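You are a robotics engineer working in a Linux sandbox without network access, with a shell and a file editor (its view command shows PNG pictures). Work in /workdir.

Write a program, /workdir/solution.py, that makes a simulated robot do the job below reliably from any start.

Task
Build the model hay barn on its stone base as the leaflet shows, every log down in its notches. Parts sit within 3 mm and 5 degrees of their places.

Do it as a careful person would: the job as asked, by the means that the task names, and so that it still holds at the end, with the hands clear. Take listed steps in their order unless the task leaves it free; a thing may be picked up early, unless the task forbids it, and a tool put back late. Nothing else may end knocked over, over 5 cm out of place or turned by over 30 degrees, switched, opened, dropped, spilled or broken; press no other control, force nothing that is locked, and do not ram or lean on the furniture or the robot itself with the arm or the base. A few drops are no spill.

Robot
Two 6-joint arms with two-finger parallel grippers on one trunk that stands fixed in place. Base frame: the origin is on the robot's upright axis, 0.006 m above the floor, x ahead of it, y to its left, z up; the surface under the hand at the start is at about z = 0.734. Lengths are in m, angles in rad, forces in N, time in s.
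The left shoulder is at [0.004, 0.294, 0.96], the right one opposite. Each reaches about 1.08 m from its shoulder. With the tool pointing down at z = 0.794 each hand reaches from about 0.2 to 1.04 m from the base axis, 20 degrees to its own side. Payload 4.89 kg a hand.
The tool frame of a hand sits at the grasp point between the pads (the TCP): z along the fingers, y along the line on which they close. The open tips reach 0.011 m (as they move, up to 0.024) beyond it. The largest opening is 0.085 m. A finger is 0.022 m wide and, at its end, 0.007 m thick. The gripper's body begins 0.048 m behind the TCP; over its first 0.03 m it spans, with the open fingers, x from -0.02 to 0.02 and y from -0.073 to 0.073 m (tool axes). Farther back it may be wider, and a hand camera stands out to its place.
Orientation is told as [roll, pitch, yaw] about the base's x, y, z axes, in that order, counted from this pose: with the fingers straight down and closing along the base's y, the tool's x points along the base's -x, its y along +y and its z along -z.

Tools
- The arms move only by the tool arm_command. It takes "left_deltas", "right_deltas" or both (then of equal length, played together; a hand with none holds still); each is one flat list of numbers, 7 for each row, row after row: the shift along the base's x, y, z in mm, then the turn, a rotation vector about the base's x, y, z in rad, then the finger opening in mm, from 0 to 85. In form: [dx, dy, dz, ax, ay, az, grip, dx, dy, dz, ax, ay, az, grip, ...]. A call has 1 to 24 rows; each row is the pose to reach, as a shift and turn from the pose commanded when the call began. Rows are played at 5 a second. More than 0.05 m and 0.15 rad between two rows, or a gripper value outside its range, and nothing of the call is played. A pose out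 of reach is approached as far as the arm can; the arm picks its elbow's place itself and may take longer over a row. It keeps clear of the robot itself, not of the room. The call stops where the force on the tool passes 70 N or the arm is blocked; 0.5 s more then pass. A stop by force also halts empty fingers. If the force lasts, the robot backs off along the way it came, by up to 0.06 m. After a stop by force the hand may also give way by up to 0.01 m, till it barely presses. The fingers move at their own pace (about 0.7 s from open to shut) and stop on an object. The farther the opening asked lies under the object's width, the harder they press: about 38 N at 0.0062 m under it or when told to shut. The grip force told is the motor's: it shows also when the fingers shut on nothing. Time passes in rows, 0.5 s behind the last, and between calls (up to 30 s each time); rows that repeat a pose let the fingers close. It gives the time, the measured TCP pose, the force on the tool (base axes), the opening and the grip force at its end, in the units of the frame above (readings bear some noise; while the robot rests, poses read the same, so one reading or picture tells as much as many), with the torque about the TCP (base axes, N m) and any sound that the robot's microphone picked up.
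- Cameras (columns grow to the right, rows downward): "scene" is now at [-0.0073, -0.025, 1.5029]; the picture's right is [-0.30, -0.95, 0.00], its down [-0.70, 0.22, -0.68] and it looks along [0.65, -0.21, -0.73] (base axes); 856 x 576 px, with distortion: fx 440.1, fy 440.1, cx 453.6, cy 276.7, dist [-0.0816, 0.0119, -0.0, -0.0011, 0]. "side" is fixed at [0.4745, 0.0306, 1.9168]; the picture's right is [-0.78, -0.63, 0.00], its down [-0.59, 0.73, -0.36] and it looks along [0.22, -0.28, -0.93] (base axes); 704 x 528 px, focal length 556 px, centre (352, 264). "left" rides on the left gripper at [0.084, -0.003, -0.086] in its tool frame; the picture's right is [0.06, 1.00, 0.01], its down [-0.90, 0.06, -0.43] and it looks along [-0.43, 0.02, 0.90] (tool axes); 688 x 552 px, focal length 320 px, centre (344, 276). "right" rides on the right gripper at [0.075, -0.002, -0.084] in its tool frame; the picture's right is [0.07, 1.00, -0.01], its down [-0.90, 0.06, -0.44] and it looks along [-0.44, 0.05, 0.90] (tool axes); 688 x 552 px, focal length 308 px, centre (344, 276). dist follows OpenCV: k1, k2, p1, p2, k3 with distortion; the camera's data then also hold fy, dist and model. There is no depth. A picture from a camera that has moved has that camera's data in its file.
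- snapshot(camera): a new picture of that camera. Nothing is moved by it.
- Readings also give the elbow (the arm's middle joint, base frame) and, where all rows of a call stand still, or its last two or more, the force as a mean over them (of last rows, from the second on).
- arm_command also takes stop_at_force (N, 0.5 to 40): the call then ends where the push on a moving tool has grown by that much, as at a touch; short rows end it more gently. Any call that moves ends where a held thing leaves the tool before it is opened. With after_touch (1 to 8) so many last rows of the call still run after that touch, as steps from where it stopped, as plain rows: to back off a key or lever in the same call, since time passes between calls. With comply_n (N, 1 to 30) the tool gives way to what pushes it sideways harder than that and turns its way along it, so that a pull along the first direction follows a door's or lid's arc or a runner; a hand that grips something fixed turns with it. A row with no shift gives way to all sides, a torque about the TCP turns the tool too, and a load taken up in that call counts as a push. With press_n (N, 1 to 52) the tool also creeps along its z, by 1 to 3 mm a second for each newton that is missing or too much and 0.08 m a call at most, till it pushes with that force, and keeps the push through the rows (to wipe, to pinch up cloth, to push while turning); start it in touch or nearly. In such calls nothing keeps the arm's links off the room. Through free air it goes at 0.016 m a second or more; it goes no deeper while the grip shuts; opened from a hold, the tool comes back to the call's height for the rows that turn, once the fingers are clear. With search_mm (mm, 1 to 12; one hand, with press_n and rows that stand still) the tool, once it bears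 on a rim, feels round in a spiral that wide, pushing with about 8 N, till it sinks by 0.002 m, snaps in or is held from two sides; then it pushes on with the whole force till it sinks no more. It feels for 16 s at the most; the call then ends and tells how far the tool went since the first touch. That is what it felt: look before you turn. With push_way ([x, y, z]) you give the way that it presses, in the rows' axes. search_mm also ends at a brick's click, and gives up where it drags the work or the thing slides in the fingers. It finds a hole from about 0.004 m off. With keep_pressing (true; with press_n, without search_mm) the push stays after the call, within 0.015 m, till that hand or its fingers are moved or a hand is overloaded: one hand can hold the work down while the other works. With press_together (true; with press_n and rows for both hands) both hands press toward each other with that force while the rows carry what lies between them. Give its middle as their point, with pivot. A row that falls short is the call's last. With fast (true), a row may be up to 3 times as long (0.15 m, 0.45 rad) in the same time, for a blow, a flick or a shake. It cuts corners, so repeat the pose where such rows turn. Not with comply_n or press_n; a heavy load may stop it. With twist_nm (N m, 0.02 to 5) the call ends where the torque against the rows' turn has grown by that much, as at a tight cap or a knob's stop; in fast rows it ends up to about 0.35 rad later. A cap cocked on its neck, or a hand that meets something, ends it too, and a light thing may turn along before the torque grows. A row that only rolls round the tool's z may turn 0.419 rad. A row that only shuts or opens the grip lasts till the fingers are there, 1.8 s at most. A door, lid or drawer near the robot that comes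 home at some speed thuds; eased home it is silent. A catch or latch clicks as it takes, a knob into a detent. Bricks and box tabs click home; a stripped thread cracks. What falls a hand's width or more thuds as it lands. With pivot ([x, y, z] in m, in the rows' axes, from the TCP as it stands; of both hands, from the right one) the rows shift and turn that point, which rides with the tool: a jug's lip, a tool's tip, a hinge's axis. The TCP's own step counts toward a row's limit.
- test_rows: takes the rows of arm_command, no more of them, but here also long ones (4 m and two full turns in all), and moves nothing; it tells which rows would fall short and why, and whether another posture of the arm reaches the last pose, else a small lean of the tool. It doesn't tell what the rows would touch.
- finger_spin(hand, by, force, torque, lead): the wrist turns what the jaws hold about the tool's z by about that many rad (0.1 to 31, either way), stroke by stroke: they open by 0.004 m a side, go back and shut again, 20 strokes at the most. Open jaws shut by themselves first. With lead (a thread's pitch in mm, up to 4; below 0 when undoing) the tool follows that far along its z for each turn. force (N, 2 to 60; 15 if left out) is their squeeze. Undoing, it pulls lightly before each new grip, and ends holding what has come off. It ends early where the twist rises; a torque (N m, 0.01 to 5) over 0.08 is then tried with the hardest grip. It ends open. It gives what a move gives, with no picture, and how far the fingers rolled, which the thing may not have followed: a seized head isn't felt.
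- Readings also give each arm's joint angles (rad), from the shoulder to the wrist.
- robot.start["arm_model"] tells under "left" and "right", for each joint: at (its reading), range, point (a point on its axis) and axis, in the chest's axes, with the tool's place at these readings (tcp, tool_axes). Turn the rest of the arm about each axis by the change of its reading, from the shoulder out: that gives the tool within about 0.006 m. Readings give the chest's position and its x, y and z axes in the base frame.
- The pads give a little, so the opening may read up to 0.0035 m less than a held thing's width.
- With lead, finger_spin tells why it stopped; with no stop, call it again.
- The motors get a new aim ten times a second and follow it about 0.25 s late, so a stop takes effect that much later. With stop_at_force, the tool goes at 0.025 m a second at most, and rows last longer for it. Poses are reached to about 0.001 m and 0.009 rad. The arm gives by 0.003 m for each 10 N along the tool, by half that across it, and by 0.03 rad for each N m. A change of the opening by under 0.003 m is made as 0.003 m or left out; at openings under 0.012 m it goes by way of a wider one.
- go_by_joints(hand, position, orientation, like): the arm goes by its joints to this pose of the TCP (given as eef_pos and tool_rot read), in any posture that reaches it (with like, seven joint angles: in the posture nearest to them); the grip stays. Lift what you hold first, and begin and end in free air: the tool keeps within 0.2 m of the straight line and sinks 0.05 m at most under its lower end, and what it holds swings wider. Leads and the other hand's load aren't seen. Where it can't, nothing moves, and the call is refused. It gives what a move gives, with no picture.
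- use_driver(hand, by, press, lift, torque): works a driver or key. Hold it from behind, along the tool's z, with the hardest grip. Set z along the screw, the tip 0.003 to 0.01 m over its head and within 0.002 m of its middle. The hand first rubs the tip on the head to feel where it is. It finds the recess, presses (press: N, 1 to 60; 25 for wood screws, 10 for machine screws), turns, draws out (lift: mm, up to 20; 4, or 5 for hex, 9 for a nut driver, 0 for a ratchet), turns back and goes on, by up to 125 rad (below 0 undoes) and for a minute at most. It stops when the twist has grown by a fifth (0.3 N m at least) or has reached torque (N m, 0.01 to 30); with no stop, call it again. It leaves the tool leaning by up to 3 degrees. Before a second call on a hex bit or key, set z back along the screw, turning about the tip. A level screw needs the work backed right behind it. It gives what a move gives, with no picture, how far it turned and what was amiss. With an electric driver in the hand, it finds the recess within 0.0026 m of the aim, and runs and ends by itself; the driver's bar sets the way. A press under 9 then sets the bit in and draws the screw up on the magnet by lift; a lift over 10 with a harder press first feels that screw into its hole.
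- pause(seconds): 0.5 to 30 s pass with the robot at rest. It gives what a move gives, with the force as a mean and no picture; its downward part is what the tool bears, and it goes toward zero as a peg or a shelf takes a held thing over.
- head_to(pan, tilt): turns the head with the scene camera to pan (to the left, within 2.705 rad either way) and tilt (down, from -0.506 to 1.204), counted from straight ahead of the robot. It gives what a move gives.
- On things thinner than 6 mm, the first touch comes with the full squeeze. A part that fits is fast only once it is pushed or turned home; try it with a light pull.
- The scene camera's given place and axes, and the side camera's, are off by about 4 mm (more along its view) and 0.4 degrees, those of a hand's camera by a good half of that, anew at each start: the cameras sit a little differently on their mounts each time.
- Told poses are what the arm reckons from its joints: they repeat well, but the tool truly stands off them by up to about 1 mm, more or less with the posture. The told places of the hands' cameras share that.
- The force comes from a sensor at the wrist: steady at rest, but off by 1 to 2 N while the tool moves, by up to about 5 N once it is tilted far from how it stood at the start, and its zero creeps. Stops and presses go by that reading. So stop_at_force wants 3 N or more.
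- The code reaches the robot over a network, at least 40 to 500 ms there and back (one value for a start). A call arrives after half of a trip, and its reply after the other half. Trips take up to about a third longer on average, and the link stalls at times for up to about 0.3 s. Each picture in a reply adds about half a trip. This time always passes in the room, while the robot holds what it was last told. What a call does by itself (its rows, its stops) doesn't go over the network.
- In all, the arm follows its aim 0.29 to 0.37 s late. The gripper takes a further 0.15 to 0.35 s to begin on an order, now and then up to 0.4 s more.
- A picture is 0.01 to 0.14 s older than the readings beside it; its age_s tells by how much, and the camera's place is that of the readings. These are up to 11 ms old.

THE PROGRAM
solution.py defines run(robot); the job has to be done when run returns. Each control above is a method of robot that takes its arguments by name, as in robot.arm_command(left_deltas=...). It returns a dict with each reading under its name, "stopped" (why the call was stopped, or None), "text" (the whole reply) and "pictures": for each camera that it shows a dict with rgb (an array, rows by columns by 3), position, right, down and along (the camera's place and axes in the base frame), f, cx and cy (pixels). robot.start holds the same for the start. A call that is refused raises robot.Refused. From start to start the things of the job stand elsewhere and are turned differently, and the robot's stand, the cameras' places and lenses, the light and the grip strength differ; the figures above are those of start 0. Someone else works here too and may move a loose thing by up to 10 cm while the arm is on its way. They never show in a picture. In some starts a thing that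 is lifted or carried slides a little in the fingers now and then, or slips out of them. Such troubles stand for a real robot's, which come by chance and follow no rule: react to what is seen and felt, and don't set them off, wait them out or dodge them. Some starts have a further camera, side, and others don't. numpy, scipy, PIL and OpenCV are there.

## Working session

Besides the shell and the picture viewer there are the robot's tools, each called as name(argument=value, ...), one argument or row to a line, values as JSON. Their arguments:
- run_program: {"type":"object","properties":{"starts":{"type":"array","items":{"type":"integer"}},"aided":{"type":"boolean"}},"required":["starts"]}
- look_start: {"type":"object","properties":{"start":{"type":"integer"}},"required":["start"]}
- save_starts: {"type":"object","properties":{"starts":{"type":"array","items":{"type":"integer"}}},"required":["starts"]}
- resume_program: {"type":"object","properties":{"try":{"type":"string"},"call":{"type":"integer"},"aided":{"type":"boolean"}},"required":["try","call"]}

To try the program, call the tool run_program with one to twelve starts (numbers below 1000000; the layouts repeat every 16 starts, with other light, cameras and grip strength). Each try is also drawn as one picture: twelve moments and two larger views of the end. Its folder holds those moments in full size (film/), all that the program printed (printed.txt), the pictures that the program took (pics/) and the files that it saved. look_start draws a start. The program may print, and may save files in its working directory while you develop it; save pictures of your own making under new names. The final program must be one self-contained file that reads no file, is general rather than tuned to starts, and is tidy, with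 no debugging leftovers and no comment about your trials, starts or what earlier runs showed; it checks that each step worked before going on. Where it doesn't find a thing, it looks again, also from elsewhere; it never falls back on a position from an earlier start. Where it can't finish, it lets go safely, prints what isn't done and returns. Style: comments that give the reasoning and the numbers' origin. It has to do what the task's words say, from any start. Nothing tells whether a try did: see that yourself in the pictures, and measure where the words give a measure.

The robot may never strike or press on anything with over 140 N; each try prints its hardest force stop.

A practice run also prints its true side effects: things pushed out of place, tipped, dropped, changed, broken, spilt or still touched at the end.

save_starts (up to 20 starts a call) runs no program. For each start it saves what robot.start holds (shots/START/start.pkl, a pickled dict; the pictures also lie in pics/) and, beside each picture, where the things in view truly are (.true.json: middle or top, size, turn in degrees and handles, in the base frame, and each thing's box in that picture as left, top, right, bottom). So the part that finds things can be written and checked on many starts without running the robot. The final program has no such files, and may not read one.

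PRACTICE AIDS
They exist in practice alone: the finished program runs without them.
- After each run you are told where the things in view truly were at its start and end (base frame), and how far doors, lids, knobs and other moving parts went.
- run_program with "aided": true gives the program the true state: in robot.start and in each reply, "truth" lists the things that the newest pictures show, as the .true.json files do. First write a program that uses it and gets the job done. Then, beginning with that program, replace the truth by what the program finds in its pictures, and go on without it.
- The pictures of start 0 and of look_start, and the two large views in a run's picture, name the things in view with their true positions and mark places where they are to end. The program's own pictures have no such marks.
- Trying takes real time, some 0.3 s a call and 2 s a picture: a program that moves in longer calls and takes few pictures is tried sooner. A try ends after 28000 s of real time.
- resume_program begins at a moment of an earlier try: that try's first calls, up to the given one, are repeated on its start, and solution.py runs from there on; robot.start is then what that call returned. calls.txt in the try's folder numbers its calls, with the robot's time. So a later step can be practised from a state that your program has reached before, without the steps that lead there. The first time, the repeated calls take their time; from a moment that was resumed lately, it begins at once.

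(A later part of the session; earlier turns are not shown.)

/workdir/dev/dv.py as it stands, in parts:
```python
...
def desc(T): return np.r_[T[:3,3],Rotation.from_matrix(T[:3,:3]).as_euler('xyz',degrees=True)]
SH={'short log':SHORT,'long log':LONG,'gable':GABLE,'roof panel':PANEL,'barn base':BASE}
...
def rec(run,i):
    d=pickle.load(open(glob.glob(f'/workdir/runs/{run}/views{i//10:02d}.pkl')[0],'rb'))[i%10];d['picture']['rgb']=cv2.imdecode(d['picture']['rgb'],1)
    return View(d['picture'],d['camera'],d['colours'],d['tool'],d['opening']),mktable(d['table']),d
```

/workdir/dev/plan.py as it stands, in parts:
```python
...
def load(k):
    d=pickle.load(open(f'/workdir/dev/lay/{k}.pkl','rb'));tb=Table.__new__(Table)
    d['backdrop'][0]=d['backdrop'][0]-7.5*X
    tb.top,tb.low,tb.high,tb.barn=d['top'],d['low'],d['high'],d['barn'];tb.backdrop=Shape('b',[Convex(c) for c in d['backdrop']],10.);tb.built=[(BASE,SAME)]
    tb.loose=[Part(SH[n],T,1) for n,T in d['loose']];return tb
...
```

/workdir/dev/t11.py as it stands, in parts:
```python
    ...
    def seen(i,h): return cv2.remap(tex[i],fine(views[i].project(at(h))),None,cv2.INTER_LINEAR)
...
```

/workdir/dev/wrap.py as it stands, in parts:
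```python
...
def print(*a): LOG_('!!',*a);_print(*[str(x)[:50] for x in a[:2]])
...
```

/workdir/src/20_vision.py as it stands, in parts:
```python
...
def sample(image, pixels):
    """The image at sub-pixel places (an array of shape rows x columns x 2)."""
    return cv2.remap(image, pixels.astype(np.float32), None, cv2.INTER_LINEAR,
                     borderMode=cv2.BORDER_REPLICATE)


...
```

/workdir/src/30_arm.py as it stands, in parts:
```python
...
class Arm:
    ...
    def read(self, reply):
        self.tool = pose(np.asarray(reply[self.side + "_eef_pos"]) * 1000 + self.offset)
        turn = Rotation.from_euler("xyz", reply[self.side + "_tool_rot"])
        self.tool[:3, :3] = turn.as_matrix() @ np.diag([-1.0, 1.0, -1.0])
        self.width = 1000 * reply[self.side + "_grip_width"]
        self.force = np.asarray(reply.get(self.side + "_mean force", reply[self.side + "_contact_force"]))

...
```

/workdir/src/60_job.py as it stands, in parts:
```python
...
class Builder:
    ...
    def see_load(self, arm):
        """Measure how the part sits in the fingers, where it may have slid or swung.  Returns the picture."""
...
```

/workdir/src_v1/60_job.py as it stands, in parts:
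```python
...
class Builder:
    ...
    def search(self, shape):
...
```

```bash
cd /workdir && cat src/50_plan.py; cat dev/t25.py dev/dv.py dev/wrap.py dev/slip.py dev/ed.py mk.sh dev/lg.sh dev/lv.sh; ls
```

```text
# --------------------------------------------------------------------------
# Planning: which hand takes which part how, and along which way
# --------------------------------------------------------------------------

HOVER = 60.0   # lifted by this much, a part or a fingertip passes over a gable on the table
OVER_SEAT = 25.0


def hold_of(shape, face, offset):
    """How deep the fingertips may go (as y and z on the part) and how wide the part is between
    them.  They come from `face`, counted in quarter turns from the part's top, and end a few
    mm short of what the part may be lying on."""
    if shape is PANEL:
        return [((0, BOARD_TOP + 2.5), POLE_WIDTH), ((22 * face, BOARD_TOP / 2), BOARD_TOP),
                ((0, 4), PANEL_WIDTH)][abs(face)]
    height = gable_height(offset) if shape is GABLE else LOG
    return [((0, max(3.5, height - 28)), LOG), (((3.5 - LOG / 2) * face, height / 2), height),
            ((0, min(height - 6, 26)), LOG)][abs(face)]


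class Grasp:
    """A way to hold a part: `offset` along it, the tool pitched along it (the
    camera's side up if above 0), or rolled across it to reach farther."""

    def __init__(self, shape, face, offset, pitch, roll):
        tip, self.width = hold_of(shape, face, offset)
        self.face = face
        # 5 mm to spare on each side still lets a finger into the 20 mm between neighbours.
        self.opening = min(round(self.width * (1 + abs(roll) / 2) + 10), 85)
        self.cost = abs(offset) / 25 + abs(pitch) / (15 * DEG) + abs(roll) / (2.5 * DEG)
        # The pads bear 8 mm from their tips, and are 22 mm wide.
        pad = pose((offset, *tip), -X * face * np.pi / 2) @ pose(Z * (8 * np.cos(pitch) + 11 * abs(np.sin(pitch))))
        tool = turned(Y, np.pi + pitch) @ pose(Z * (8 - tip_reach(self.width)))
        # Rolled, the lower finger needs room.
        self.tool = pad @ pose(Z * (self.opening / 2 + 5) * abs(np.sin(roll)), X * roll) @ tool
        self.params = face, offset, round(pitch / DEG), round(roll / DEG)  # LOG_


@lru_cache(maxsize=None)
def grasps(shape, faces=(0,), rolls=(0,)):
    """The grasps of a part, the plainest first."""
    def offsets(face):
        # They keep off the notches and the panel's stones.  A gable that lies flat has only the two
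        # horns beside its top notch to bear on.  A panel is held with an end in the camera's view.
        if shape is GABLE and face % 2:
            return -12, 12
        if shape is PANEL:
            return -14, -28
        half = {SHORT: (9, 18, 60), LONG: (20, 40, 84), GABLE: (18, 36, 60)}[shape]
        return 0, *half, *np.negative(half)

    return sorted((Grasp(shape, face, offset, pitch * DEG, roll * DEG)
                   for face in faces for offset in offsets(face)
                   for pitch in range(-32, 49, 8) for roll in rolls), key=lambda grasp: grasp.cost)


def backed_off(T, distance):
    """A tool pose drawn back between the open fingers, as steeply upward as that allows."""
    return pose(distance * unit(Z - T[2, 1] * T[:3, 1])) @ T


def too_close(a, A, b, B, margin):
    if norm(apply(A, a.middle) - apply(B, b.middle)) > a.radius + b.radius + margin:
        return False
    relative = inv(B) @ A
    for one, other, T in ((a, b, relative), (b, a, inv(relative))):
        points = apply(T, one.points)
        points = points[((points > other.low - margin) & (points < other.high + margin)).all(1)]
        if len(points) and other.distance(points).min() < margin:
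            return True
    return False


class Move:
    """One carry: an arm takes `part`, seen as being at pose `start`, and lets it go at pose `end`
    on the barn's `seat`.  Without a seat it is set down on the table, the right way up."""

    def __init__(self, arm, grasp, part, start, end=None, seat=None):
        self.arm, self.grasp, self.part, self.start, self.end, self.seat = arm, grasp, part, start, end, seat

    def cost(self):
        strains = [self.arm.strain(T @ self.grasp.tool) for T in (self.start, self.end)]
        return (norm((self.end - self.start)[:3, 3]) / 250
                + sum(roll ** 2 / 8 + max(stretch - 780, 0) / 40 for stretch, roll in strains))


class Slide:
    """For a part that can't be gripped where it lies: the shut fingertips
    press on its top at pose `tool` and draw it over the table by `shift`."""

    def __init__(self, arm, part, tool, shift):
        self.arm, self.part, self.tool, self.shift = arm, part, tool, shift


class Planner:
    def __init__(self, table, arms):
        self.table, self.arms = table, arms
        self.failed = []   # tool poses at which a grasp didn't work

    def other(self, arm):
        return self.arms[arm is self.arms[0]]

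    def obstacles(self, but=None):
        table = self.table
        return [*table.standing()[::-1], (table.backdrop, table.top), *table.lying(but)]

    def is_clear(self, arm, T, opening, obstacles, margin, load=None):
        """Whether the hand at T, its load and the wrist keep off the table and the obstacles."""
        bodies = [(hand_shape(round(opening)), T)] + ([(load[0], T @ load[1])] if load else [])
        if any(apply(P, shape.corners)[:, 2].min() < self.table.height + margin for shape, P in bodies):
            return False
        forearm, corner, outward = arm.wrist(T[:3, 3], T[:3, 2])
        links = np.array([0.8 * forearm + 0.2 * arm.shoulder, forearm, (forearm + corner) / 2,
                          corner - 25 * outward, corner + 50 * outward])
        room = 60 + margin   # the wrist's housings are 100 to 120 mm thick
        return links[:, 2].min() > self.table.height + room and not any(
            shape.distance(apply(inv(P), links)).min() < room
            or any(too_close(*body, shape, P, margin) for body in bodies) for shape, P in obstacles)

    def can_stand(self, arm, T, opening, obstacles, approach=HOVER):
        """Whether the hand can come down to T with its fingers open."""
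        poses = [T, backed_off(T, approach / 3), backed_off(T, approach)]
        return (T[2, 2] < -0.5 and arm.reaches(T) and arm.reaches(poses[-1])
                and not any(norm((T - failed) * (40, 40, 40, 1)) < 6 for failed in self.failed)
                and all(self.is_clear(arm, P, opening, obstacles, 1.5) for P in poses))

    def is_covered(self, part):
        return any(too_close(part.shape, raised(part.T, lift), *other, -2.5)
                   for lift in (12, 28, 44, 60) for other in self.table.standing() + self.table.lying(part))

    def seatings(self, shape):
        """The ways (cost, arm, grasp, the part's pose, seat) to put such a part on the barn now."""
        wanted, seats = self.table.next_step()
        barn, obstacles, found = self.table.barn, self.obstacles(), []
        # A panel has 3.8 mm of room between the hooks and the ridge log, and comes down clear of both.
        # On the roof's far side it may be out of reach at its slope.  It is then held flatter
        # and let go with its upper edge on the gables; it tips the last bit by itself.
        edge = pose(-Y * PANEL_WIDTH / 2)
        tilts = [(flatter / 4, pose(-1.4 * Y) @ edge @ turned(X, flatter * DEG) @ inv(edge))
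                 for flatter in (0, 7, 14, 21)] if shape is PANEL else [(0, SAME)]
        ways = sorted(((grasp.cost + cost, grasp, tilt) for grasp in grasps(shape) for cost, tilt in tilts),
                      key=lambda way: way[0])
        for cost, grasp, tilt in ways if shape is wanted else ():
            # A much more awkward way is worse than setting the part down to take it anew.
            if found and cost > found[0][0] + 2.2:
                break
            found += [(cost, arm, grasp, T, seat) for arm in self.arms for seat in seats
                      for T in alike(shape, barn @ seat @ tilt)[:2]
                      if self.can_stand(arm, T @ grasp.tool, grasp.opening, obstacles, OVER_SEAT)]
        return found

    def next_move(self):
        """What to carry or slide next, or None if nothing can be done."""
        table = self.table
        shape = table.next_step()[0]
        free = [part for part in table.loose if not self.is_covered(part)]
        wanted = [part for part in table.loose if part.shape is shape]
        # What has fallen on or against the barn must go first.  If no wanted
        # part can be taken, it may help to clear away one of its neighbours.
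        on_barn = [part for part in free if table.is_askew(part)
                   and any(too_close(part.shape, part.T, *piece, 6) for piece in table.standing())]
        beside = [part for part in free if any(part is not other and too_close(
            part.shape, part.T, other.shape, other.T, 22) for other in wanted)]
        for parts in (on_barn, [part for part in wanted if part in free], beside):
            move = parts and (self.straight_to_seat([part for part in parts if part.shape is shape])
                              or self.to_table(parts, (0,)) or self.to_table(parts, (1, -1, 2))
                              or self.slide(parts))
            if move:
                return move
        return None

    def straight_to_seat(self, parts):
        if not parts:
            return None
        # These parts are no obstacle to their own seating.
        loose, self.table.loose = self.table.loose, [p for p in self.table.loose if [p] != parts]
        seatings, self.table.loose = self.seatings(parts[0].shape), loose
        moves = [(cost, Move(arm, grasp, part, start, end, seat)) for cost, arm, grasp, end, seat in seatings
                 for part in parts for start in alike(part.shape, part.T)[:2]]
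        return next((move for _, move in sorted(moves, key=lambda entry: entry[0] + entry[1].cost())
                     if self.can_take(move)), None)

    def can_take(self, move):
        return self.can_stand(move.arm, move.start @ move.grasp.tool, move.grasp.opening, self.obstacles(move.part))

    def to_table(self, parts, faces):
        """Any way to take one of these parts by one of these faces."""
        # A panel's pole is too low for a rolled hand to get a hold on it.
        moves = [Move(arm, grasp, part, start) for part in parts
                 for grasp in grasps(part.shape, faces, (0,) if part.shape is PANEL else (0, -10, 10, -18, 18))
                 for arm in sorted(self.arms, key=lambda arm: norm(arm.shoulder - part.middle))
                 for start in alike(part.shape, part.T)[:2]]
        for move in sorted(moves, key=lambda move: move.grasp.cost):
            load = move.part.shape, inv(move.grasp.tool)
            if self.can_take(move) and (not move.grasp.face or self.meeting(move.arm, load, move.grasp.opening)):
                return move
        return None

    def slide(self, parts):
        """The shortest slide that brings one of these parts into the open and within easy reach."""
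        table = self.table
        for distance, part in itertools.product(range(40, 420, 30), parts):
            shape, obstacles = part.shape, self.obstacles(part)
            for angle in np.arange(0, 360, 15) * DEG:
                shift = distance * (level(part.T) @ turned(Z, angle))[:3, 0]
                end = pose(shift) @ part.T
                # Pushed sideways at its top, a gable or a log falls over.
                if ((shape is PANEL or abs(np.sin(angle)) < 0.6)
                        and table.on_top(apply(end, shape.corners), 30).all()
                        and any(arm.reaches(arm.tool_pose(part.middle + shift + Z * HOVER), 20) for arm in self.arms)
                        and not any(too_close(shape, end, *other, 22) for other in obstacles)
                        and not any(too_close(shape, pose(shift * gone / distance) @ part.T, *other, min(gone / 8 - 5, 6))
                                    for gone in range(20, distance, 20) for other in obstacles)
                        and (found := self.pressing(part, shift))):
                    return found
        return None

    def pressing(self, part, shift):
        """A slide of this part by this shift, with the tool as upright as it can be; or None."""
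        obstacles, lengthwise = self.obstacles(part), unit(shift) @ part.T[:3, 0]
        # Drawn lengthwise, a part also follows a finger on its leading end.
        offsets = [0, 0.75 * part.shape.half_length * np.sign(lengthwise)][:2 if abs(lengthwise) > 0.8 else 1]
        for offset, lean, arm, roll in itertools.product(
                offsets, np.arange(0, 51, 10) * DEG, self.arms, (0, 2.8, -2.8, 1.4, -1.4)):
            # The tips creep ahead on the part as they draw it, so they begin a little behind.
            plumb = part.middle + offset * part.T[:3, 0] - 2.5 * unit(shift) + np.outer(np.arange(60, -20, -0.5), Z)
            top = plumb[(clearance(plumb, [(part.shape, part.T)]) < 0.3).argmax()]
            outward = unit((top - arm.shoulder) * (1, 1, 0))
            T = arm.tool_pose(top, np.sin(lean) * outward - np.cos(lean) * Z, roll)
            # It is the lowest edge of the tips that bears.
            T = T @ pose((*((11, 7) * (3 * T[2, :2] / max(np.sin(lean), 0.1)).clip(-1, 1)), -tip_reach(0)))
            if all(self.can_stand(arm, pose(t * shift) @ T, 0, obstacles) for t in (0, 1, 0.5, 0.25, 0.75)):
                return Slide(arm, part, T, shift)
        return None

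    def free_spot(self, arm, face):
        """A pose on the table for the part in this hand, with `face` up; if
        possible one from which it can be taken straight to its seat."""
        table, (shape, held), obstacles = self.table, arm.load, self.obstacles()
        now = arm.aim @ held
        resting = turned(Z, np.arctan2(now[1, 0], now[0, 0])) @ turned(X, face * np.pi / 2)
        resting = raised(resting, -apply(resting, shape.corners)[:, 2].min())
        places = table.cells[::16, ::16].reshape(-1, 3)
        detour = norm(places - now[:3, 3], axis=1) + 0.5 * norm(places - table.barn[:3, 3], axis=1)
        takers = list(dict.fromkeys(way[1:3] for way in self.seatings(shape) if not face))[:2]
        for choosy in (bool(takers), False):
            for place, turn in itertools.product(places[np.argsort(detour)], sorted(range(-150, 181, 30), key=abs)):
                T = pose(place, Z * turn * DEG) @ resting
                if not (arm.reaches(T @ inv(held), 15) and table.on_top(apply(T, shape.corners), 45).all()):
                    continue
                handy = [(taker, P @ grasp.tool, grasp.opening) for taker, grasp in takers
                         for P in alike(shape, T)[:2] if taker.reaches(P @ grasp.tool, 25)]
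                if ((handy or not choosy) and not any(too_close(shape, T, *other, 25) for other in obstacles)
                        and self.can_stand(arm, raised(T, 2) @ inv(held), arm.width + 14, obstacles)
                        and (not choosy or any(self.can_stand(*way, obstacles) for way in handy))):
                    return T
        return None

    def meeting(self, giver, load, opening):
        """A part that lay on its side or back is turned up by passing it to the other hand, which
        takes it from its top.  Returns that hand's grasp, its tool pose on the part, and a pose for
        the part at which the two hands come from above left and above right; or None."""
        (shape, held), taker, obstacles = load, self.other(giver), self.obstacles()
        giving = inv(held)
        middle = np.mean([arm.shoulder for arm in self.arms], 0) + 500 * X
        cells = self.table.cells[::24, ::24].reshape(-1, 3)
        places = sorted((cell + Z * height for cell in cells[self.table.on_top(cells, 110)]
                         for height in (80, 130, 190) if norm((cell - middle)[:2]) < 280),
                        key=lambda place: place[2] + 0.3 * norm((place - middle)[:2]))
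        pairs = ((grasp, P @ grasp.tool) for grasp in grasps(shape) for P in alike(shape))
        fitting = ((grasp, taking) for grasp, taking in pairs if -0.7 < giving[:3, 2] @ taking[:3, 2] < 0.3
                   and not any(too_close(hand_shape(opening), giving @ pose(-Z * a),
                                         hand_shape(grasp.opening), taking @ pose(-Z * b), 6)
                               for a, b in ((0, 0), (0, 25), (25, 0))))
        for grasp, taking in itertools.islice(fitting, 4):
            up, left = -unit(giving[:3, 2] + taking[:3, 2]), giver.sign * unit(taking[:3, 2] - giving[:3, 2])
            between = pose(shape.middle)
            between[:3, :3] = np.column_stack([np.cross(left, up), left, up])
            for place, turn in itertools.product(places, (0, -25, 25)):
                T = pose(place, Z * turn * DEG) @ inv(between)
                if (giver.reaches(T @ giving, 40) and taker.reaches(T @ taking, 40)
                        and self.is_clear(giver, T @ giving, opening, obstacles, 20, load)
                        and self.is_clear(taker, T @ taking, grasp.opening, obstacles, 20)):
                    return grasp, taking, T
        return None

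    def lookout(self, point, height):
        """The nearer arm, and a pose for it, well clear of everything, from which to look at a point."""
        arm = min(self.arms, key=lambda arm: norm(arm.shoulder - point))
        for back in range(20, 400, 20):
            T = arm.viewpoint(np.array([*point[:2], self.table.height]), height, back)
            if self.is_clear(arm, T, 85, self.obstacles(), 60):
                break
        return arm, T

    def way(self, arm, goal, opening):
        """Tool poses to the goal, or None: a straight line, lifted or drawn toward the robot
        where something is in the way.  A load is carried low, so that it can't fall far."""
        other, step = self.other(arm), 30 if arm.load else 40
        obstacles = self.obstacles() + [(hand_shape(round(other.width)), other.aim)]
        obstacles += [(other.load[0], other.aim @ other.load[1])] if other.load else []
        ends = arm.aim, goal
        if arm.load:
            ends = [raised(T, min(arm.aim[2, 3], goal[2, 3]) - T[2, 3]) for T in ends]
        line = arm.line(*ends, step)[:-1]
        detours = sorted(itertools.product((0, 30, 60, 110), range(0, 330, 15)), key=lambda d: 3 * d[0] + d[1])

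        def aside(T, back, up):
            return arm.drawn_in(pose(Z * up - back * self.table.top[:3, 0]) @ T)

        needed = []
        for T in line:
            # Near its two ends a way can't keep farther off than they are.
            margin = min(14, *(0.4 * norm((T - end)[:2, 3]) for end in ends))
            needed.append(next((d for d in detours if self.is_clear(
                arm, aside(T, *d), max(opening, arm.width), obstacles, margin, arm.load)), None))
            if needed[-1] is None:
                return None
        # The arm cuts corners, so a detour begins a step early and is ramped.
        needed = np.array([(0, (arm.aim - ends[0])[2, 3]), *needed, (0, (goal - ends[1])[2, 3])])
        index = np.arange(len(needed))
        ramp = step * np.maximum(abs(index[:, None] - index) - 1, 0)
        needed = (needed - ramp[..., None]).max(1)
        corners = [arm.aim, *(aside(T, *d) for T, d in zip([ends[0], *line, ends[1]], needed)), goal]
        return [T for A, B in zip(corners, corners[1:]) if norm(A - B) > 0.01
                for T in arm.line(A, B, 1.2 * step)] + [goal]
exec(open('/workdir/dev/dv.py').read())
ims=[]
class FA:
    def look(s,t): return s.v
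    def grip(s,o): pass
for a in sys.argv[1:]:
    run,i=a.split(':');v,tb,d=rec(run,int(i));b=Builder.__new__(Builder);b.table=tb;arm=FA();arm.v=v;arm.width=d['opening'];arm.load=SH[d['load'][0]],d['load'][1]
    print(a)
    try: b.see_load(arm)
    except Setback as e: print(e)
    im=cv2.resize(draw(v,[(arm.load[0],v.tool@arm.load[1])],3)[:,500:1564],(532,828),interpolation=cv2.INTER_AREA)
    m=v.match(arm.load[0],v.tool@arm.load[1],2);T=v.tool@arm.load[1]
    for q,e,w in zip(v.project(apply(T,m.points)),m.misses(T),m.weight): cv2.circle(im,(int((q[0]+.5)*1.5-250),int((q[1]+.5)*1.5)),1,(255,128,0) if w<.1 else (0,255,0) if abs(e)<.9 else (0,0,255),-1)
    cv2.putText(im,a,(5,20),0,.6,(0,255,255),2);ims.append(im)
ims+=[0*ims[0]]*(-len(ims)%3)
cv2.imwrite('v/a.png',np.vstack([np.hstack(ims[i:i+3]) for i in range(0,len(ims),3)]))
import glob, json, pickle, sys, os, time
exec(''.join(open(f).read() for f in sorted(glob.glob('/workdir/src/*.py'))))
np.set_printoptions(precision=2,suppress=True,linewidth=170)
def loadpk(f):
    return list(pickle.load(open(f,'rb'))['pictures'].items())[0]
def loadpng(f):
    p=json.load(open(f[:-4]+'.json')); p['rgb']=cv2.imread(f)[...,::-1].copy(); return p
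def toolT(d,h):
    T=pose(np.array(d[h+'_eef_pos'])*1000); T[:3,:3]=Rotation.from_euler('xyz',d[h+'_tool_rot']).as_matrix()@np.diag([-1.,1,-1]); return T
def mounts(s):
    d=pickle.load(open(f'/workdir/shots/{s}/start.pkl','rb'))
    return {h:inv(toolT(d,h))@camera_pose(d['pictures'][h]) for h in ('left','right')}
def mkview(p,mount,opening=85):
    C=camera_pose(p); return View(p,C,tool=C@inv(mount),opening=opening)
def draw(view,items,scale=2,res=True):
    im=cv2.resize(view.picture['rgb'][...,::-1],None,fx=scale,fy=scale,interpolation=cv2.INTER_CUBIC)
    cs,_=cv2.findContours(cv2.resize((~view.clear).astype(np.uint8),None,fx=scale,fy=scale,interpolation=0),cv2.RETR_LIST,cv2.CHAIN_APPROX_SIMPLE)
    cv2.drawContours(im,cs,-1,(255,0,255),1)
    for i,(s,T) in enumerate(items):
        m=view.match(s,T,2,items[:i]+items[i+1:]); r=m.misses(T)
        for q,e,w in zip(view.project(apply(T,m.points)),r,m.weight):
            cv2.circle(im,tuple(np.rint(((q+.5)*scale-.5)*8).astype(int).tolist()),8 if scale>1 else 4,(255,128,0) if w<.1 else (0,255,0) if abs(e)<.9 else (0,0,255),-1,cv2.LINE_AA,3)
    return im
def flatpose(x,y,z,yaw): return pose((x,y,z),Z*yaw*DEG)
def desc(T): return np.r_[T[:3,3],Rotation.from_matrix(T[:3,:3]).as_euler('xyz',degrees=True)]
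SH={'short log':SHORT,'long log':LONG,'gable':GABLE,'roof panel':PANEL,'barn base':BASE}
def truth(s):
    th={}
    for f in glob.glob(f'/workdir/shots/{s}/pics/*.true.json'):
        for t in json.load(open(f))['things']: th[(t['name'],tuple(t['centre']))]=t
    return [(SH[t['name']],flatpose(t['centre'][0]*1000,t['centre'][1]*1000,t['foot_top_z'][0]*1000,t['yaw'])) for t in th.values()]
STARTS=sorted(int(x) for x in os.listdir('/workdir/shots'))
COL={'short log':(255,0,0),'long log':(0,0,255),'gable':(0,255,0),'roof panel':(255,0,255)}
def drawmap(view,tb,scale=1):
    im=cv2.resize(view.picture['rgb'][...,::-1],None,fx=scale,fy=scale,interpolation=cv2.INTER_CUBIC)
    for sh,T in [(p.shape,p.T) for p in tb.loose]+tb.standing()+[(tb.backdrop,tb.top)]:
        for q in view.edges(sh,T)[1]: cv2.circle(im,tuple(np.rint((q+.5)*scale-.5).astype(int).tolist()),0,COL.get(sh.name,(0,255,255)),-1)
    c=tb.cells
    for q in view.project(np.vstack([c[0],c[-1],c[:,0],c[:,-1]]))[::3].clip(-1e4,1e4): cv2.circle(im,tuple(np.rint(q*scale).astype(int).tolist()),1,(255,255,255),-1)
    return im
def score(tb,th):
    miss=[];err=[0];used=[]
    for sh,T in th:
        if sh is BASE: continue
        c=[p for p in tb.loose if p.shape is sh and norm(p.T[:2,3]-T[:2,3])<25]
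        if c: err.append(norm(c[0].T[:2,3]-T[:2,3]));used.append(c[0])
        else: miss.append((sh.name,T[:2,3].round().tolist()))
    return f"n {[sum(p.shape is s for p in tb.loose) for s in (SHORT,LONG,GABLE,PANEL)]} err med {np.median(err):.1f} max {max(err):.1f} miss {miss}"
def LOG_(*a): print(*a)
SH['stone base']=BASE
def mktable(d):
    tb=Table.__new__(Table);tb.top,tb.low,tb.high,tb.barn=d['top'],d['low'],d['high'],d['barn'];tb.backdrop=Shape('b',[Convex(c) for c in d['backdrop']],10.)
    tb.built=[(SH[n],T) for n,T in d['built']];tb.loose=[Part(SH[n],T,g) for n,T,g in d['loose']];return tb
def rec(run,i):
    d=pickle.load(open(glob.glob(f'/workdir/runs/{run}/views{i//10:02d}.pkl')[0],'rb'))[i%10];d['picture']['rgb']=cv2.imdecode(d['picture']['rgb'],1)
    return View(d['picture'],d['camera'],d['colours'],d['tool'],d['opening']),mktable(d['table']),d


import pickle as _pk, time as _time, traceback as _tb
np.set_printoptions(precision=1,suppress=True,linewidth=170)
def desc(T): return np.r_[T[:3,3],Rotation.from_matrix(T[:3,:3]).as_euler('xyz',degrees=True)]
_log=[];_views=[]
def LOG_(*a): _log.append(' '.join(str(x) for x in a))
_print=print
def print(*a): LOG_('!!',*a);_print(*[str(x)[:50] for x in a[:2]])
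def _state(tb): return dict(top=tb.top.copy(),low=tb.low,high=tb.high,barn=tb.barn.copy(),backdrop=[s.corners for s in tb.backdrop.solids],loose=[(q.shape.name,q.T,q.grain) for q in tb.loose],built=[(s.name,T) for s,T in tb.built])
def _rec(v,tb,colours,opening,load,side):
    p=dict(v.picture);p['rgb']=cv2.imencode('.png',p['rgb'])[1]
    _views.append(dict(picture=p,camera=v.camera,tool=v.tool,colours=colours,opening=opening,side=side,load=load and (load[0].name,load[1]),table=_state(tb) if hasattr(tb,'loose') else None));LOG_(f'      [view {len(_views)-1} {side}]')
_look=Arm.look
def _look2(self,table):
    v=_look(self,table);_rec(v,table,self.colours,self.width,self.load,self.side);return v
Arm.look=_look2
_obs=Table.observe
def _obs2(self,view,*a,**k):
    if view.tool is None:_rec(view,self,self.head_colours,0,None,'head')
    return _obs(self,view,*a,**k)
Table.observe=_obs2
class _Spy:
    def __init__(s,r): s.r=r;s.n=0
    def __getattr__(s,k):
        f=getattr(s.r,k)
        if k in('start','Refused'): return f
        def g(**kw):
            d=f(**kw);s.n+=1;st=d.get('stopped') or ''
            extra=[l for l in d['text'].split('\n') if not l.startswith(('clock','left_','right_','chest','head pan','taken')) and 'changed by as much' not in l and 'joints allow' not in l and l.strip()]
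            if extra: LOG_('    call',s.n,d.get('clock'),d.get('left_grip_width'),d.get('right_grip_width'),' | '.join(extra)[:400])
            return d
        return g
_run=run
def run(robot):
    t=_time.process_time()
    try: _run(_Spy(robot))
    except Exception: LOG_(_tb.format_exc());_print(_tb.format_exc()[-700:])
    LOG_('cpu',_time.process_time()-t)
    open('log.txt','w').write('\n'.join(_log)+'\n')
    for i in range(0,len(_views),10): _pk.dump(_views[i:i+10],open(f'views{i//10:02d}.pkl','wb'))

# dev only: opens the fingers part way through some carries
_g0=_Spy.__getattr__;_S=dict(rng=None,arm=None,n=0)
_go=Builder.go
def _go2(self,arm,goal,opening=None):
    if _S['rng'] is None:_S['rng']=np.random.default_rng(int(abs(self.robot.start['left_eef_pos'][1])*1e4)+SEED)
    _S['arm']=(arm,self.table) if arm.load and _S['rng'].random()<PSLIP and _S['n']<NSLIP else None
    try: return _go(self,arm,goal,opening)
    finally:_S['arm']=None
Builder.go=_go2
def _g1(s,k):
    f=_g0(s,k)
    if k!='arm_command' or not _S['arm']: return f
    def g(**kw):
        arm,tb=_S['arm'];key=arm.side+'_deltas';rows=np.reshape(kw[key],(-1,7));_S['arm']=None;_S['n']+=1
        k=int(_S['rng'].integers(int(len(rows)*LATE),max(len(rows)-2,int(len(rows)*LATE)+1)));rows=rows[:k+3];rows[k:,6]=min(arm.width+25,85)
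        f(**{key:rows.ravel().tolist()});d=f(**{key:[0]*7*2});d['stopped']='forced';LOG_('FORCED',k);return d
    return g
_Spy.__getattr__=_g1
SEED,PSLIP,NSLIP,LATE=0,0.33,9,0.45
def sub(f,a,b,n=1):
    s=open(f).read(); assert a in s,(f,a); open(f,'w').write(s.replace(a,b,n))
def between(f,a,b,new):
    s=open(f).read(); i=s.index(a); j=s.index(b,i) if b else len(s); open(f,'w').write(s[:i]+new+s[j:])
G,V,A,T,P,J=['/workdir/src/'+n+'.py' for n in ('10_geometry','20_vision','30_arm','40_table','50_plan','60_job')]
cat src/*.py dev/wrap.py $1 > solution.py; python -m py_compile solution.py; date
# lg.sh run  -> log without views and gaps
grep -v "\[view\| gap " runs/$1/log.txt | sed 's/  */ /g; s/np.float64//g; s/np.float32//g; s/array//g' | cut -c1-${2:-150}
grep -v " gap \|stock" runs/$1/log.txt | sed 's/  */ /g; s/np.float64//g; s/np.float32//g; s/array//g' | tr '\n' '~' | sed 's/~ \[view \([0-9]*\) [a-z]*\]/ v\1/g' | tr '~' '\n' | cut -c1-${2:-130}
__pycache__
dev
ls_start.py
mk.sh
mont.py
pics
plot_layouts.py
runs
shots
solution.py
src
src_v1
src_v2
src_v3
start0
v
```

```bash
cd /workdir && ls runs | tail -20; for r in runs/013* runs/015* runs/016*; do echo $r; grep calibrated $r/log.txt | sed 's/  */ /g'; grep " held " $r/log.txt | awk '{print $(NF-1)}' | sort -n | awk '{a[NR]=$1} END {print NR, a[1], a[int(NR*.1)+1], a[int(NR*.25)+1], a[int(NR/2)], a[NR]}'; done
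```

```text
013_start13
013_start14
013_start5
013_start6
013_start7
013_start8
013_start9
014_start13
014_start5
014_start6
014_start8
014_start9
015_start10
015_start5
015_start6
015_start7
016_start1
016_start2
016_start4
016_start8
runs/013_start10
179 measured 0.52 0.6 0.65 0.99
runs/013_start11
39 0.72 0.81 0.85 0.93 0.98
runs/013_start12
39 0.77 0.82 0.85 0.88 0.99
runs/013_start13
54 measured 0.74 0.81 0.86 0.96
runs/013_start14
38 0.81 0.85 0.88 0.93 0.99
runs/013_start5
39 0.75 0.84 0.89 0.92 0.99
runs/013_start6
45 0.75 0.81 0.87 0.91 0.97
runs/013_start7
42 0.71 0.81 0.85 0.9 0.98
runs/013_start8
39 0.68 0.74 0.82 0.86 0.95
runs/013_start9
41 0.81 0.88 0.89 0.93 1.0
runs/015_start10
calibrated left 6 [-0.6 0. -0. ] [0.4 0. ] [1.1 0.5] 0.29
calibrated right 6 [-0.6 -0.2 0.9] [0.6 0.2] [-1.6 1.2] 0.28
36 0.81 0.86 0.89 0.91 0.97
runs/015_start5
calibrated left 6 [-0.2 0.8 -0.7] [ 0.8 -0.3] [0.1 1.9] 0.23
calibrated right 6 [-0.3 0.4 0.4] [ 0.1 -0. ] [-0. 1.2] 0.25
36 0.78 0.84 0.89 0.92 1.0
runs/015_start6
calibrated left 6 [-0.8 3.2 -2.3] [0.4 0.1] [-0.2 -0. ] 0.29
calibrated right 6 [-0.5 1.5 -0.4] [0.1 0.3] [1. 3.4] 0.32
40 0.78 0.83 0.86 0.9 0.97
runs/015_start7
calibrated left 6 [-0.4 0.2 -0.4] [0.4 0.5] [-0.1 0.7] 0.25
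calibrated right 6 [-0.6 -0.3 0.2] [-0. 0.4] [ 0.6 -1.6] 0.29
44 0.78 0.83 0.87 0.91 0.99
runs/016_start1
calibrated left 6 [0.2 0.3 0.3] [-0.1 0. ] [1. 1.5] 0.29
calibrated right 6 [-0.1 -0.2 0. ] [0. 0.1] [ 0.7 -1.2] 0.33
42 0.79 0.83 0.86 0.89 0.97
runs/016_start2
calibrated left 6 [ 1. -0.8 -1. ] [0.7 0.2] [-0.5 1. ] 0.32
calibrated right 6 [ 0.6 -1. -0.3] [-0. 1.1] [-0.9 1.2] 0.33
80 0.31 0.47 0.55 0.68 0.97
runs/016_start4
calibrated left 6 [ 0.5 0.6 -0.4] [ 0.4 -0.3] [-0.2 0.1] 0.31
calibrated right 6 [0.2 0.2 0.7] [ 0. -0.1] [-0.3 -0.5] 0.29
65 0.81 0.84 0.87 0.91 0.97
runs/016_start8
calibrated left 6 [-1.9 0.1 -1.9] [ 0.4 -0.1] [0.4 2.3] 0.35
calibrated right 6 [-0.1 -0.1 -0.5] [-0. 0.3] [1.5 0.6] 0.37
62 0.37 0.56 0.73 0.84 0.97
```

```bash
cd /workdir && sh dev/lv.sh 016_start2 110 | grep -v "call \|stray\|studied\|gripped" | head -90
```

```text
 [view 0 right]
base [ 658.7 -166.9 738.9 -0. 0.1 178. ] 0.89 v1 v2 v3 v4 v5 v6 v7
calibrated left 6 [ 1. -0.8 -1. ] [0.7 0.2] [-0.5 1. ] 0.32 v8 v9 v10 v11 v12 v13
calibrated right 6 [ 0.6 -1. -0.3] [-0. 1.1] [-0.9 1.2] 0.33 v14 v15 v16 v17 v18 v19
short log right (0, 0, 0, 0) [ 591. -365.] seat 105.7 v20
 pick False True [ 0. -1. 0.3 0. 0. 0.1] [0.88, 0.77, 0.62, 0.55]
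 held [ 2. 0.7 -3.8 -0. -2.5 0.4] 0.67 22.1 v22
 held [-1.8 0.5 3.5 0.2 2.7 -0.4] 0.87 22.1
 base [0. 0.1 0.1 0. ] 0.9 True lean [0.1 0.2 0.2 0. ] 0.93
 down [ 0.2 0.3 3. -0. 0. -0.1] [-0.7 0. 0.3] v23
 held [-0.1 0. 0.1 0.1 0.1 -0. ] 0.89 22.1
 push [ 0.3 0.8 -0.1 0.5 -0. -0. ] [-1.9 -0.6 5.7]
 shift [ 0.2 0.9 -0. ] [-0.2 -0.9 0. ] [-2.5 -0.8 7.4] v24
 base [ 0.1 -0.1 -0. 0. ] 0.92 True lean [ 0.1 -0.1 -0.1 0. ] 0.92
 done [-0.2 0.3 0.2 0.1 -0.2 -0.1] 0.87 0.4
short log right (0, 0, 0, 0) [ 629. -557.] seat 135.8 v25
 pick False True [-0.2 0.7 0.2 -0. -0. 0.1] [0.85, 0.76, 0.62, 0.46]
 held [ 2.1 0.6 -3.1 -0.3 -2.2 0.4] 0.68 22.1
FORCED 11
drop at [ 725.1 -169.2 815.4 179.4 -2. -92.1] barn [-67.2 0.9 77.2 179.4 -2. 89.9]
!! a short log slipped out v27 v28 v29 v30 v31
short log right (0, 0, -16, 10) [ 718. -247.] table 165.9 v32
 pick True True [ 0.6 -0.6 0.9 -1.4 -0.6 -0. ] [0.78, 0.7, 0.55, 0.56]
 held [10.8 2. -9.1 0.2 -3.9 -1.3] 0.55 22.8
 held [-1.5 -1.2 0.6 -6.7 0.7 -1.8] 0.31 22.8
!! the short log can't be made out in the fingers v34
 held [11.1 2. -9.3 0.2 -3.9 -1.3] 0.54 22.8
 held [-0.4 -1.4 0.4 -6.4 0.7 -2. ] 0.43 22.8
 put [ 698.4 -334.6 738.3 0. 0. -19.6] [ 0.2 0.1 1.2 -0. -0.1 -0.2] [-0.3 -0.2 -0.4] v35
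 pick False True [ 0.8 1.9 -0.2 0. 0.1 -1.2] [0.79, 0.68, 0.52, 0.44]
short log right (0, 0, 0, 0) [ 700. -333.] seat 201.9 v36
 pick False True [ 0. -0.1 0.3 0. -0. -0.1] [0.92, 0.73, 0.63, 0.53]
 held [ 1.8 0.5 -4.6 -0.2 -1.7 0.3] 0.51 22.1
 held [ 0.3 0.8 -0.7 -0.9 0.2 0.1] 0.78 22.1
FORCED 11
drop at [ 725. -168.4 814.3 179.2 0.3 -92.2] barn [-67.1 0.1 76.1 179.2 0.3 89.7]
!! a short log slipped out v38 v39 v40 v41 v42
short log right (0, 18, -24, 0) [ 716. -197.] table 231.8 v43
 pick True True [-0.5 -0.1 0.3 0.5 -0.2 1.1] [0.9, 0.7, 0.61, 0.57]
 held [ 2.4 0.4 -1.5 0.1 -1.2 0.1] 0.47 22.1
 held [-0.2 0. 0.2 -1.8 -0. -1.4] 0.46 22.1
!! the short log can't be made out in the fingers v45
 held [ 2.1 0.8 -1.3 -0.1 -1. 0.3] 0.63 22.1
 held [-0.2 -0.3 0.2 -2.6 -0. -1.4] 0.49 22.1
 put [ 697. -294.6 738.3 0. 0. -1.8] [ 0.4 -0.5 -0.2 0. 0.1 0.3] [1.3 0.1 0.4] v46
 pick False True [-0.4 -0.1 0.1 0. 0.1 0.3] [0.94, 0.69, 0.62, 0.61]
short log right (0, 0, 0, 0) [ 697. -295.] seat 266.7 v47
 pick False True [ 0.1 -0. -0. 0. 0. 0. ] [0.91, 0.75, 0.62, 0.51]
 held [ 2.2 0.6 -3.6 -0.3 -3.1 0.4] 0.67 22.1 v49
 held [-2.2 0.4 4. -0. 3.2 -0.4] 0.83 22.1
 base [ 0.1 -0.1 0. -0. ] 0.9 True lean [ 0. -0.1 0.1 0. ] 0.9
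 down [ 0.1 0.4 3.2 0. -0. -0.2] [-0.1 -0.2 0.3] v50
 held [-0. 0. 0.1 -0. 0. 0. ] 0.85 22.1
 push [-0.2 1.2 0.3 -0.1 -0.2 0.5] [-1.1 0. 5.8]
 shift [ 0.2 -1.2 -0. ] [-0.1 0.7 0.4] [-3.7 0. 7.2] v51
 base [-0.2 0.2 -0. 0. ] 0.9 True lean [-0.2 0.2 -0. 0. ] 0.91
 done [ 0.1 -0.5 0.4 -0.1 0.2 0. ] 0.87 0.6
long log right (0, 0, 0, 0) [783. -17.] seat 295.3 v52
 pick False True [-0.3 -0.6 1. -0. -0. -0. ] [0.76, 0.66, 0.9, 0.84]
 held [ 0.6 1.1 -0.6 0.4 0.8 0. ] 0.84 22.1 v54
 held [-0. 0.1 0.3 0.1 0.1 0. ] 0.87 22.1
 base [-0.2 -0.4 -0. 0. ] 0.89 True lean [-0.7 -0.5 -0.1 -0. ] 0.86
 down [ 0.1 0. 1.9 0.1 0.1 -0. ] [-0.1 0. -1.1]
 shift [-0.7 -0.4 -0. ] [-0.2 -0.4 1.8] [-0.6 1.3 0. ] v55
 base [-0.1 0.3 0. -0. ] 0.85 True lean [-0.5 0.7 0.1 0. ] 0.87
 done [-0.3 -0.8 0.8 0.5 0.3 0.1] 0.93 1.2
long log right (0, 0, 0, 0) [666. 52.] seat 320.7 v56
 pick False True [ 0.1 -0.6 0.6 0. -0. 0. ] [0.79, 0.69, 0.9, 0.81]
 held [ 0.4 0.6 -4.1 -0. -2.8 0.4] 0.72 22.1 v58
 held [-0.3 0.3 2.4 -0.1 1.7 -0.2] 0.75 22.1
 base [ 0.2 0. -0. -0. ] 0.85 True lean [-0.1 0.4 0.1 0. ] 0.91
 down [ 0.2 0.1 0.4 -0.1 -0.1 -0. ] [-1.9 0.6 2.8]
 shift [ 0.5 -0.3 -0. ] [0.1 0.4 0.5] [-1.2 0.5 1.7] v59
 base [ 0. 0.2 -0. -0. ] 0.88 True lean [-0.4 0.5 -0.2 0. ] 0.93
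 done [ 0.2 0.6 0.3 -0.6 -0.3 -0.1] 0.94 0.9
short log right (0, 0, 0, 0) [ 793. -572.] seat 344.7 v60
 pick False True [-0.2 0.8 0.1 -0. -0. -0.2] [0.87, 0.72, 0.59, 0.53]
 held [ 1.8 0.6 -2.7 -0.3 -2.6 0.3] 0.66 22.1
FORCED 12
drop at [ 729.2 -193.7 840.3 -179.8 -2.3 -100. ] barn [ -72.1 25.1 102.1 -179.8 -2.3 82. ]
!! a short log slipped out v62 v63 v64 v65 v66
short log right (0, 0, 0, 0) [ 955. -529.] seat 375.3 v67
 pick False True [ 0.4 -0.9 0.5 0. -0. 0.1] [0.87, 0.77, 0.59, 0.52]
 held [-0.2 0.9 -1.2 0.1 -0.9 0.2] 0.72 22.1
FORCED 15
drop at [ 724.7 -167.8 836.4 -179.7 -0.8 -92.3] barn [ -66.7 -0.6 98.2 -179.7 -0.8 89.7]
!! a short log slipped out v69 v70 v71 v72 v73
short log right (0, 0, 0, 0) [ 642. -666.] seat 412.1 v74
 pick False True [-0.3 0.1 -0.5 0. -0.1 -0. ] [0.88, 0.68, 0.61, 0.56]
 held [ 0.7 0.1 -0.1 -0.2 0.4 0.1] 0.43 22.1
```

```bash
cd /workdir && OMP_NUM_THREADS=1 python dev/t25.py 016_start2:44 016_start2:128 016_start2:102
```

```text
016_start2:44
  held [ 2.36  0.44 -1.48  0.08 -1.2   0.07] 0.47 22.1
  held [-0.24  0.05  0.22 -1.8  -0.01 -1.38] 0.46 22.1
the short log can't be made out in the fingers
016_start2:128
  held [ 6.07  0.45 -5.64  0.29 -1.92  0.26] 0.54 22.1
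  held [ 0.01  3.19 -0.2   6.4  -0.43 -0.04] 0.52 22.1
the gable can't be made out in the fingers
016_start2:102
  held [-0.27  0.1  -1.37 -0.19 -0.63  0.15] 0.65 22.1
  held [-0.24 -0.07 -1.45 -0.7  -0.7   0.16] 0.65 22.1
the short log can't be made out in the fingers
```

View /workdir/v/a.png

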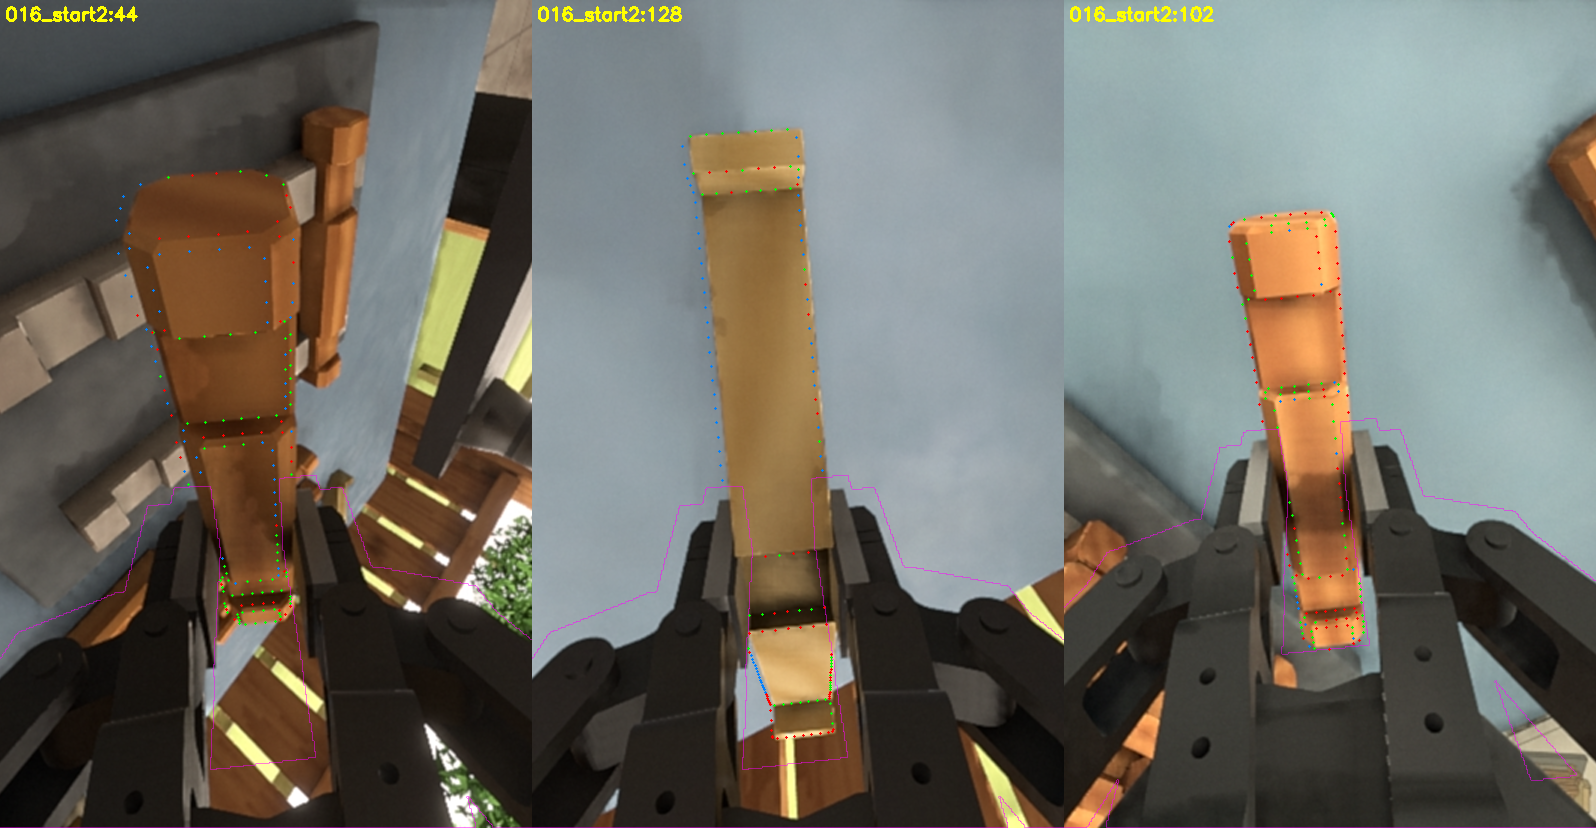

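```bash
cd /workdir && cp -r src src_v4 && cat > dev/t26.py <<'EOF'
# bench of see_load: t26.py build | t26.py [part]
exec(open('/workdir/dev/dv.py').read())
import re, random
if sys.argv[1]=='build':
    hard=[];easy=[]
    for run in sorted(glob.glob('runs/01[3-6]_*')):
        if run.endswith('013_start10'): continue
        L=open(run+'/log.txt').read().split('\n');v=None;seen=set()
        for l in L:
            m=re.search(r'\[view (\d+)',l)
            if m: v=int(m.group(1))
            elif l.startswith('  held') and v not in seen:
                seen.add(v);(hard if float(l.split()[-2])<.72 else easy).append((run[5:],v))
    random.seed(0);json.dump(hard+random.sample(easy,50),open('dev/held.json','w'));print(len(hard),len(easy));sys.exit()
class FA:
    def look(s,t): return s.v
    def grip(s,o): pass
out=[]
def LOG_(*a): out.append(a)
items=json.load(open('dev/held.json'));k=int(sys.argv[1]);res=[];t0=time.time()
for run,i in items[k::2]:
    v,tb,d=rec(run,int(i));b=Builder.__new__(Builder);b.table=tb;arm=FA();arm.v=v;arm.width=d['opening'];arm.load=SH[d['load'][0]],d['load'][1];out.clear();b.check_load=lambda a:0
    try: b.see_load(arm);ok=1
    except Setback as e: ok=0
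    res.append((run,i,d['load'][0],ok,[o[2] for o in out],desc(inv(d['load'][1])@arm.load[1])))
pickle.dump(res,open(f'/tmp/held{sys.argv[2]}_{k}.pkl','wb'));print('time',(time.time()-t0)/len(res))
EOF
cat > dev/t27.py <<'EOF'
import pickle,sys,numpy as np
np.set_printoptions(precision=1,suppress=True,linewidth=170)
def L(n): return sorted(sum((pickle.load(open(f'/tmp/held{n}_{k}.pkl','rb')) for k in (0,1)),[]),key=lambda r:r[:2])
a,b=L(sys.argv[1]),L(sys.argv[2])
print(len(a),'ok',sum(r[3] for r in a),sum(r[3] for r in b),'support',np.percentile([max(r[4]) for r in a],[5,25,50]).round(2).tolist(),np.percentile([max(r[4]) for r in b],[5,25,50]).round(2).tolist())
for p,q in zip(a,b):
    if max(q[4])<.76 or max(q[4])<max(p[4])-.03 or (max(p[4])>.8 and abs(p[5]-q[5]).max()>.7): print(p[0]+':'+str(p[1]),p[2],max(p[4]),q[4],q[5],p[5] if max(p[4])>.8 else '')
EOF
export OMP_NUM_THREADS=1; python dev/t26.py build; python dev/t26.py 0 old & python dev/t26.py 1 old; wait; python dev/t27.py old old | head -1
```

```text
38 711
time 0.2997331510890614
time 0.3299337083643133
88 ok 67 67 support [0.5, 0.66, 0.83] [0.5, 0.66, 0.83]
```

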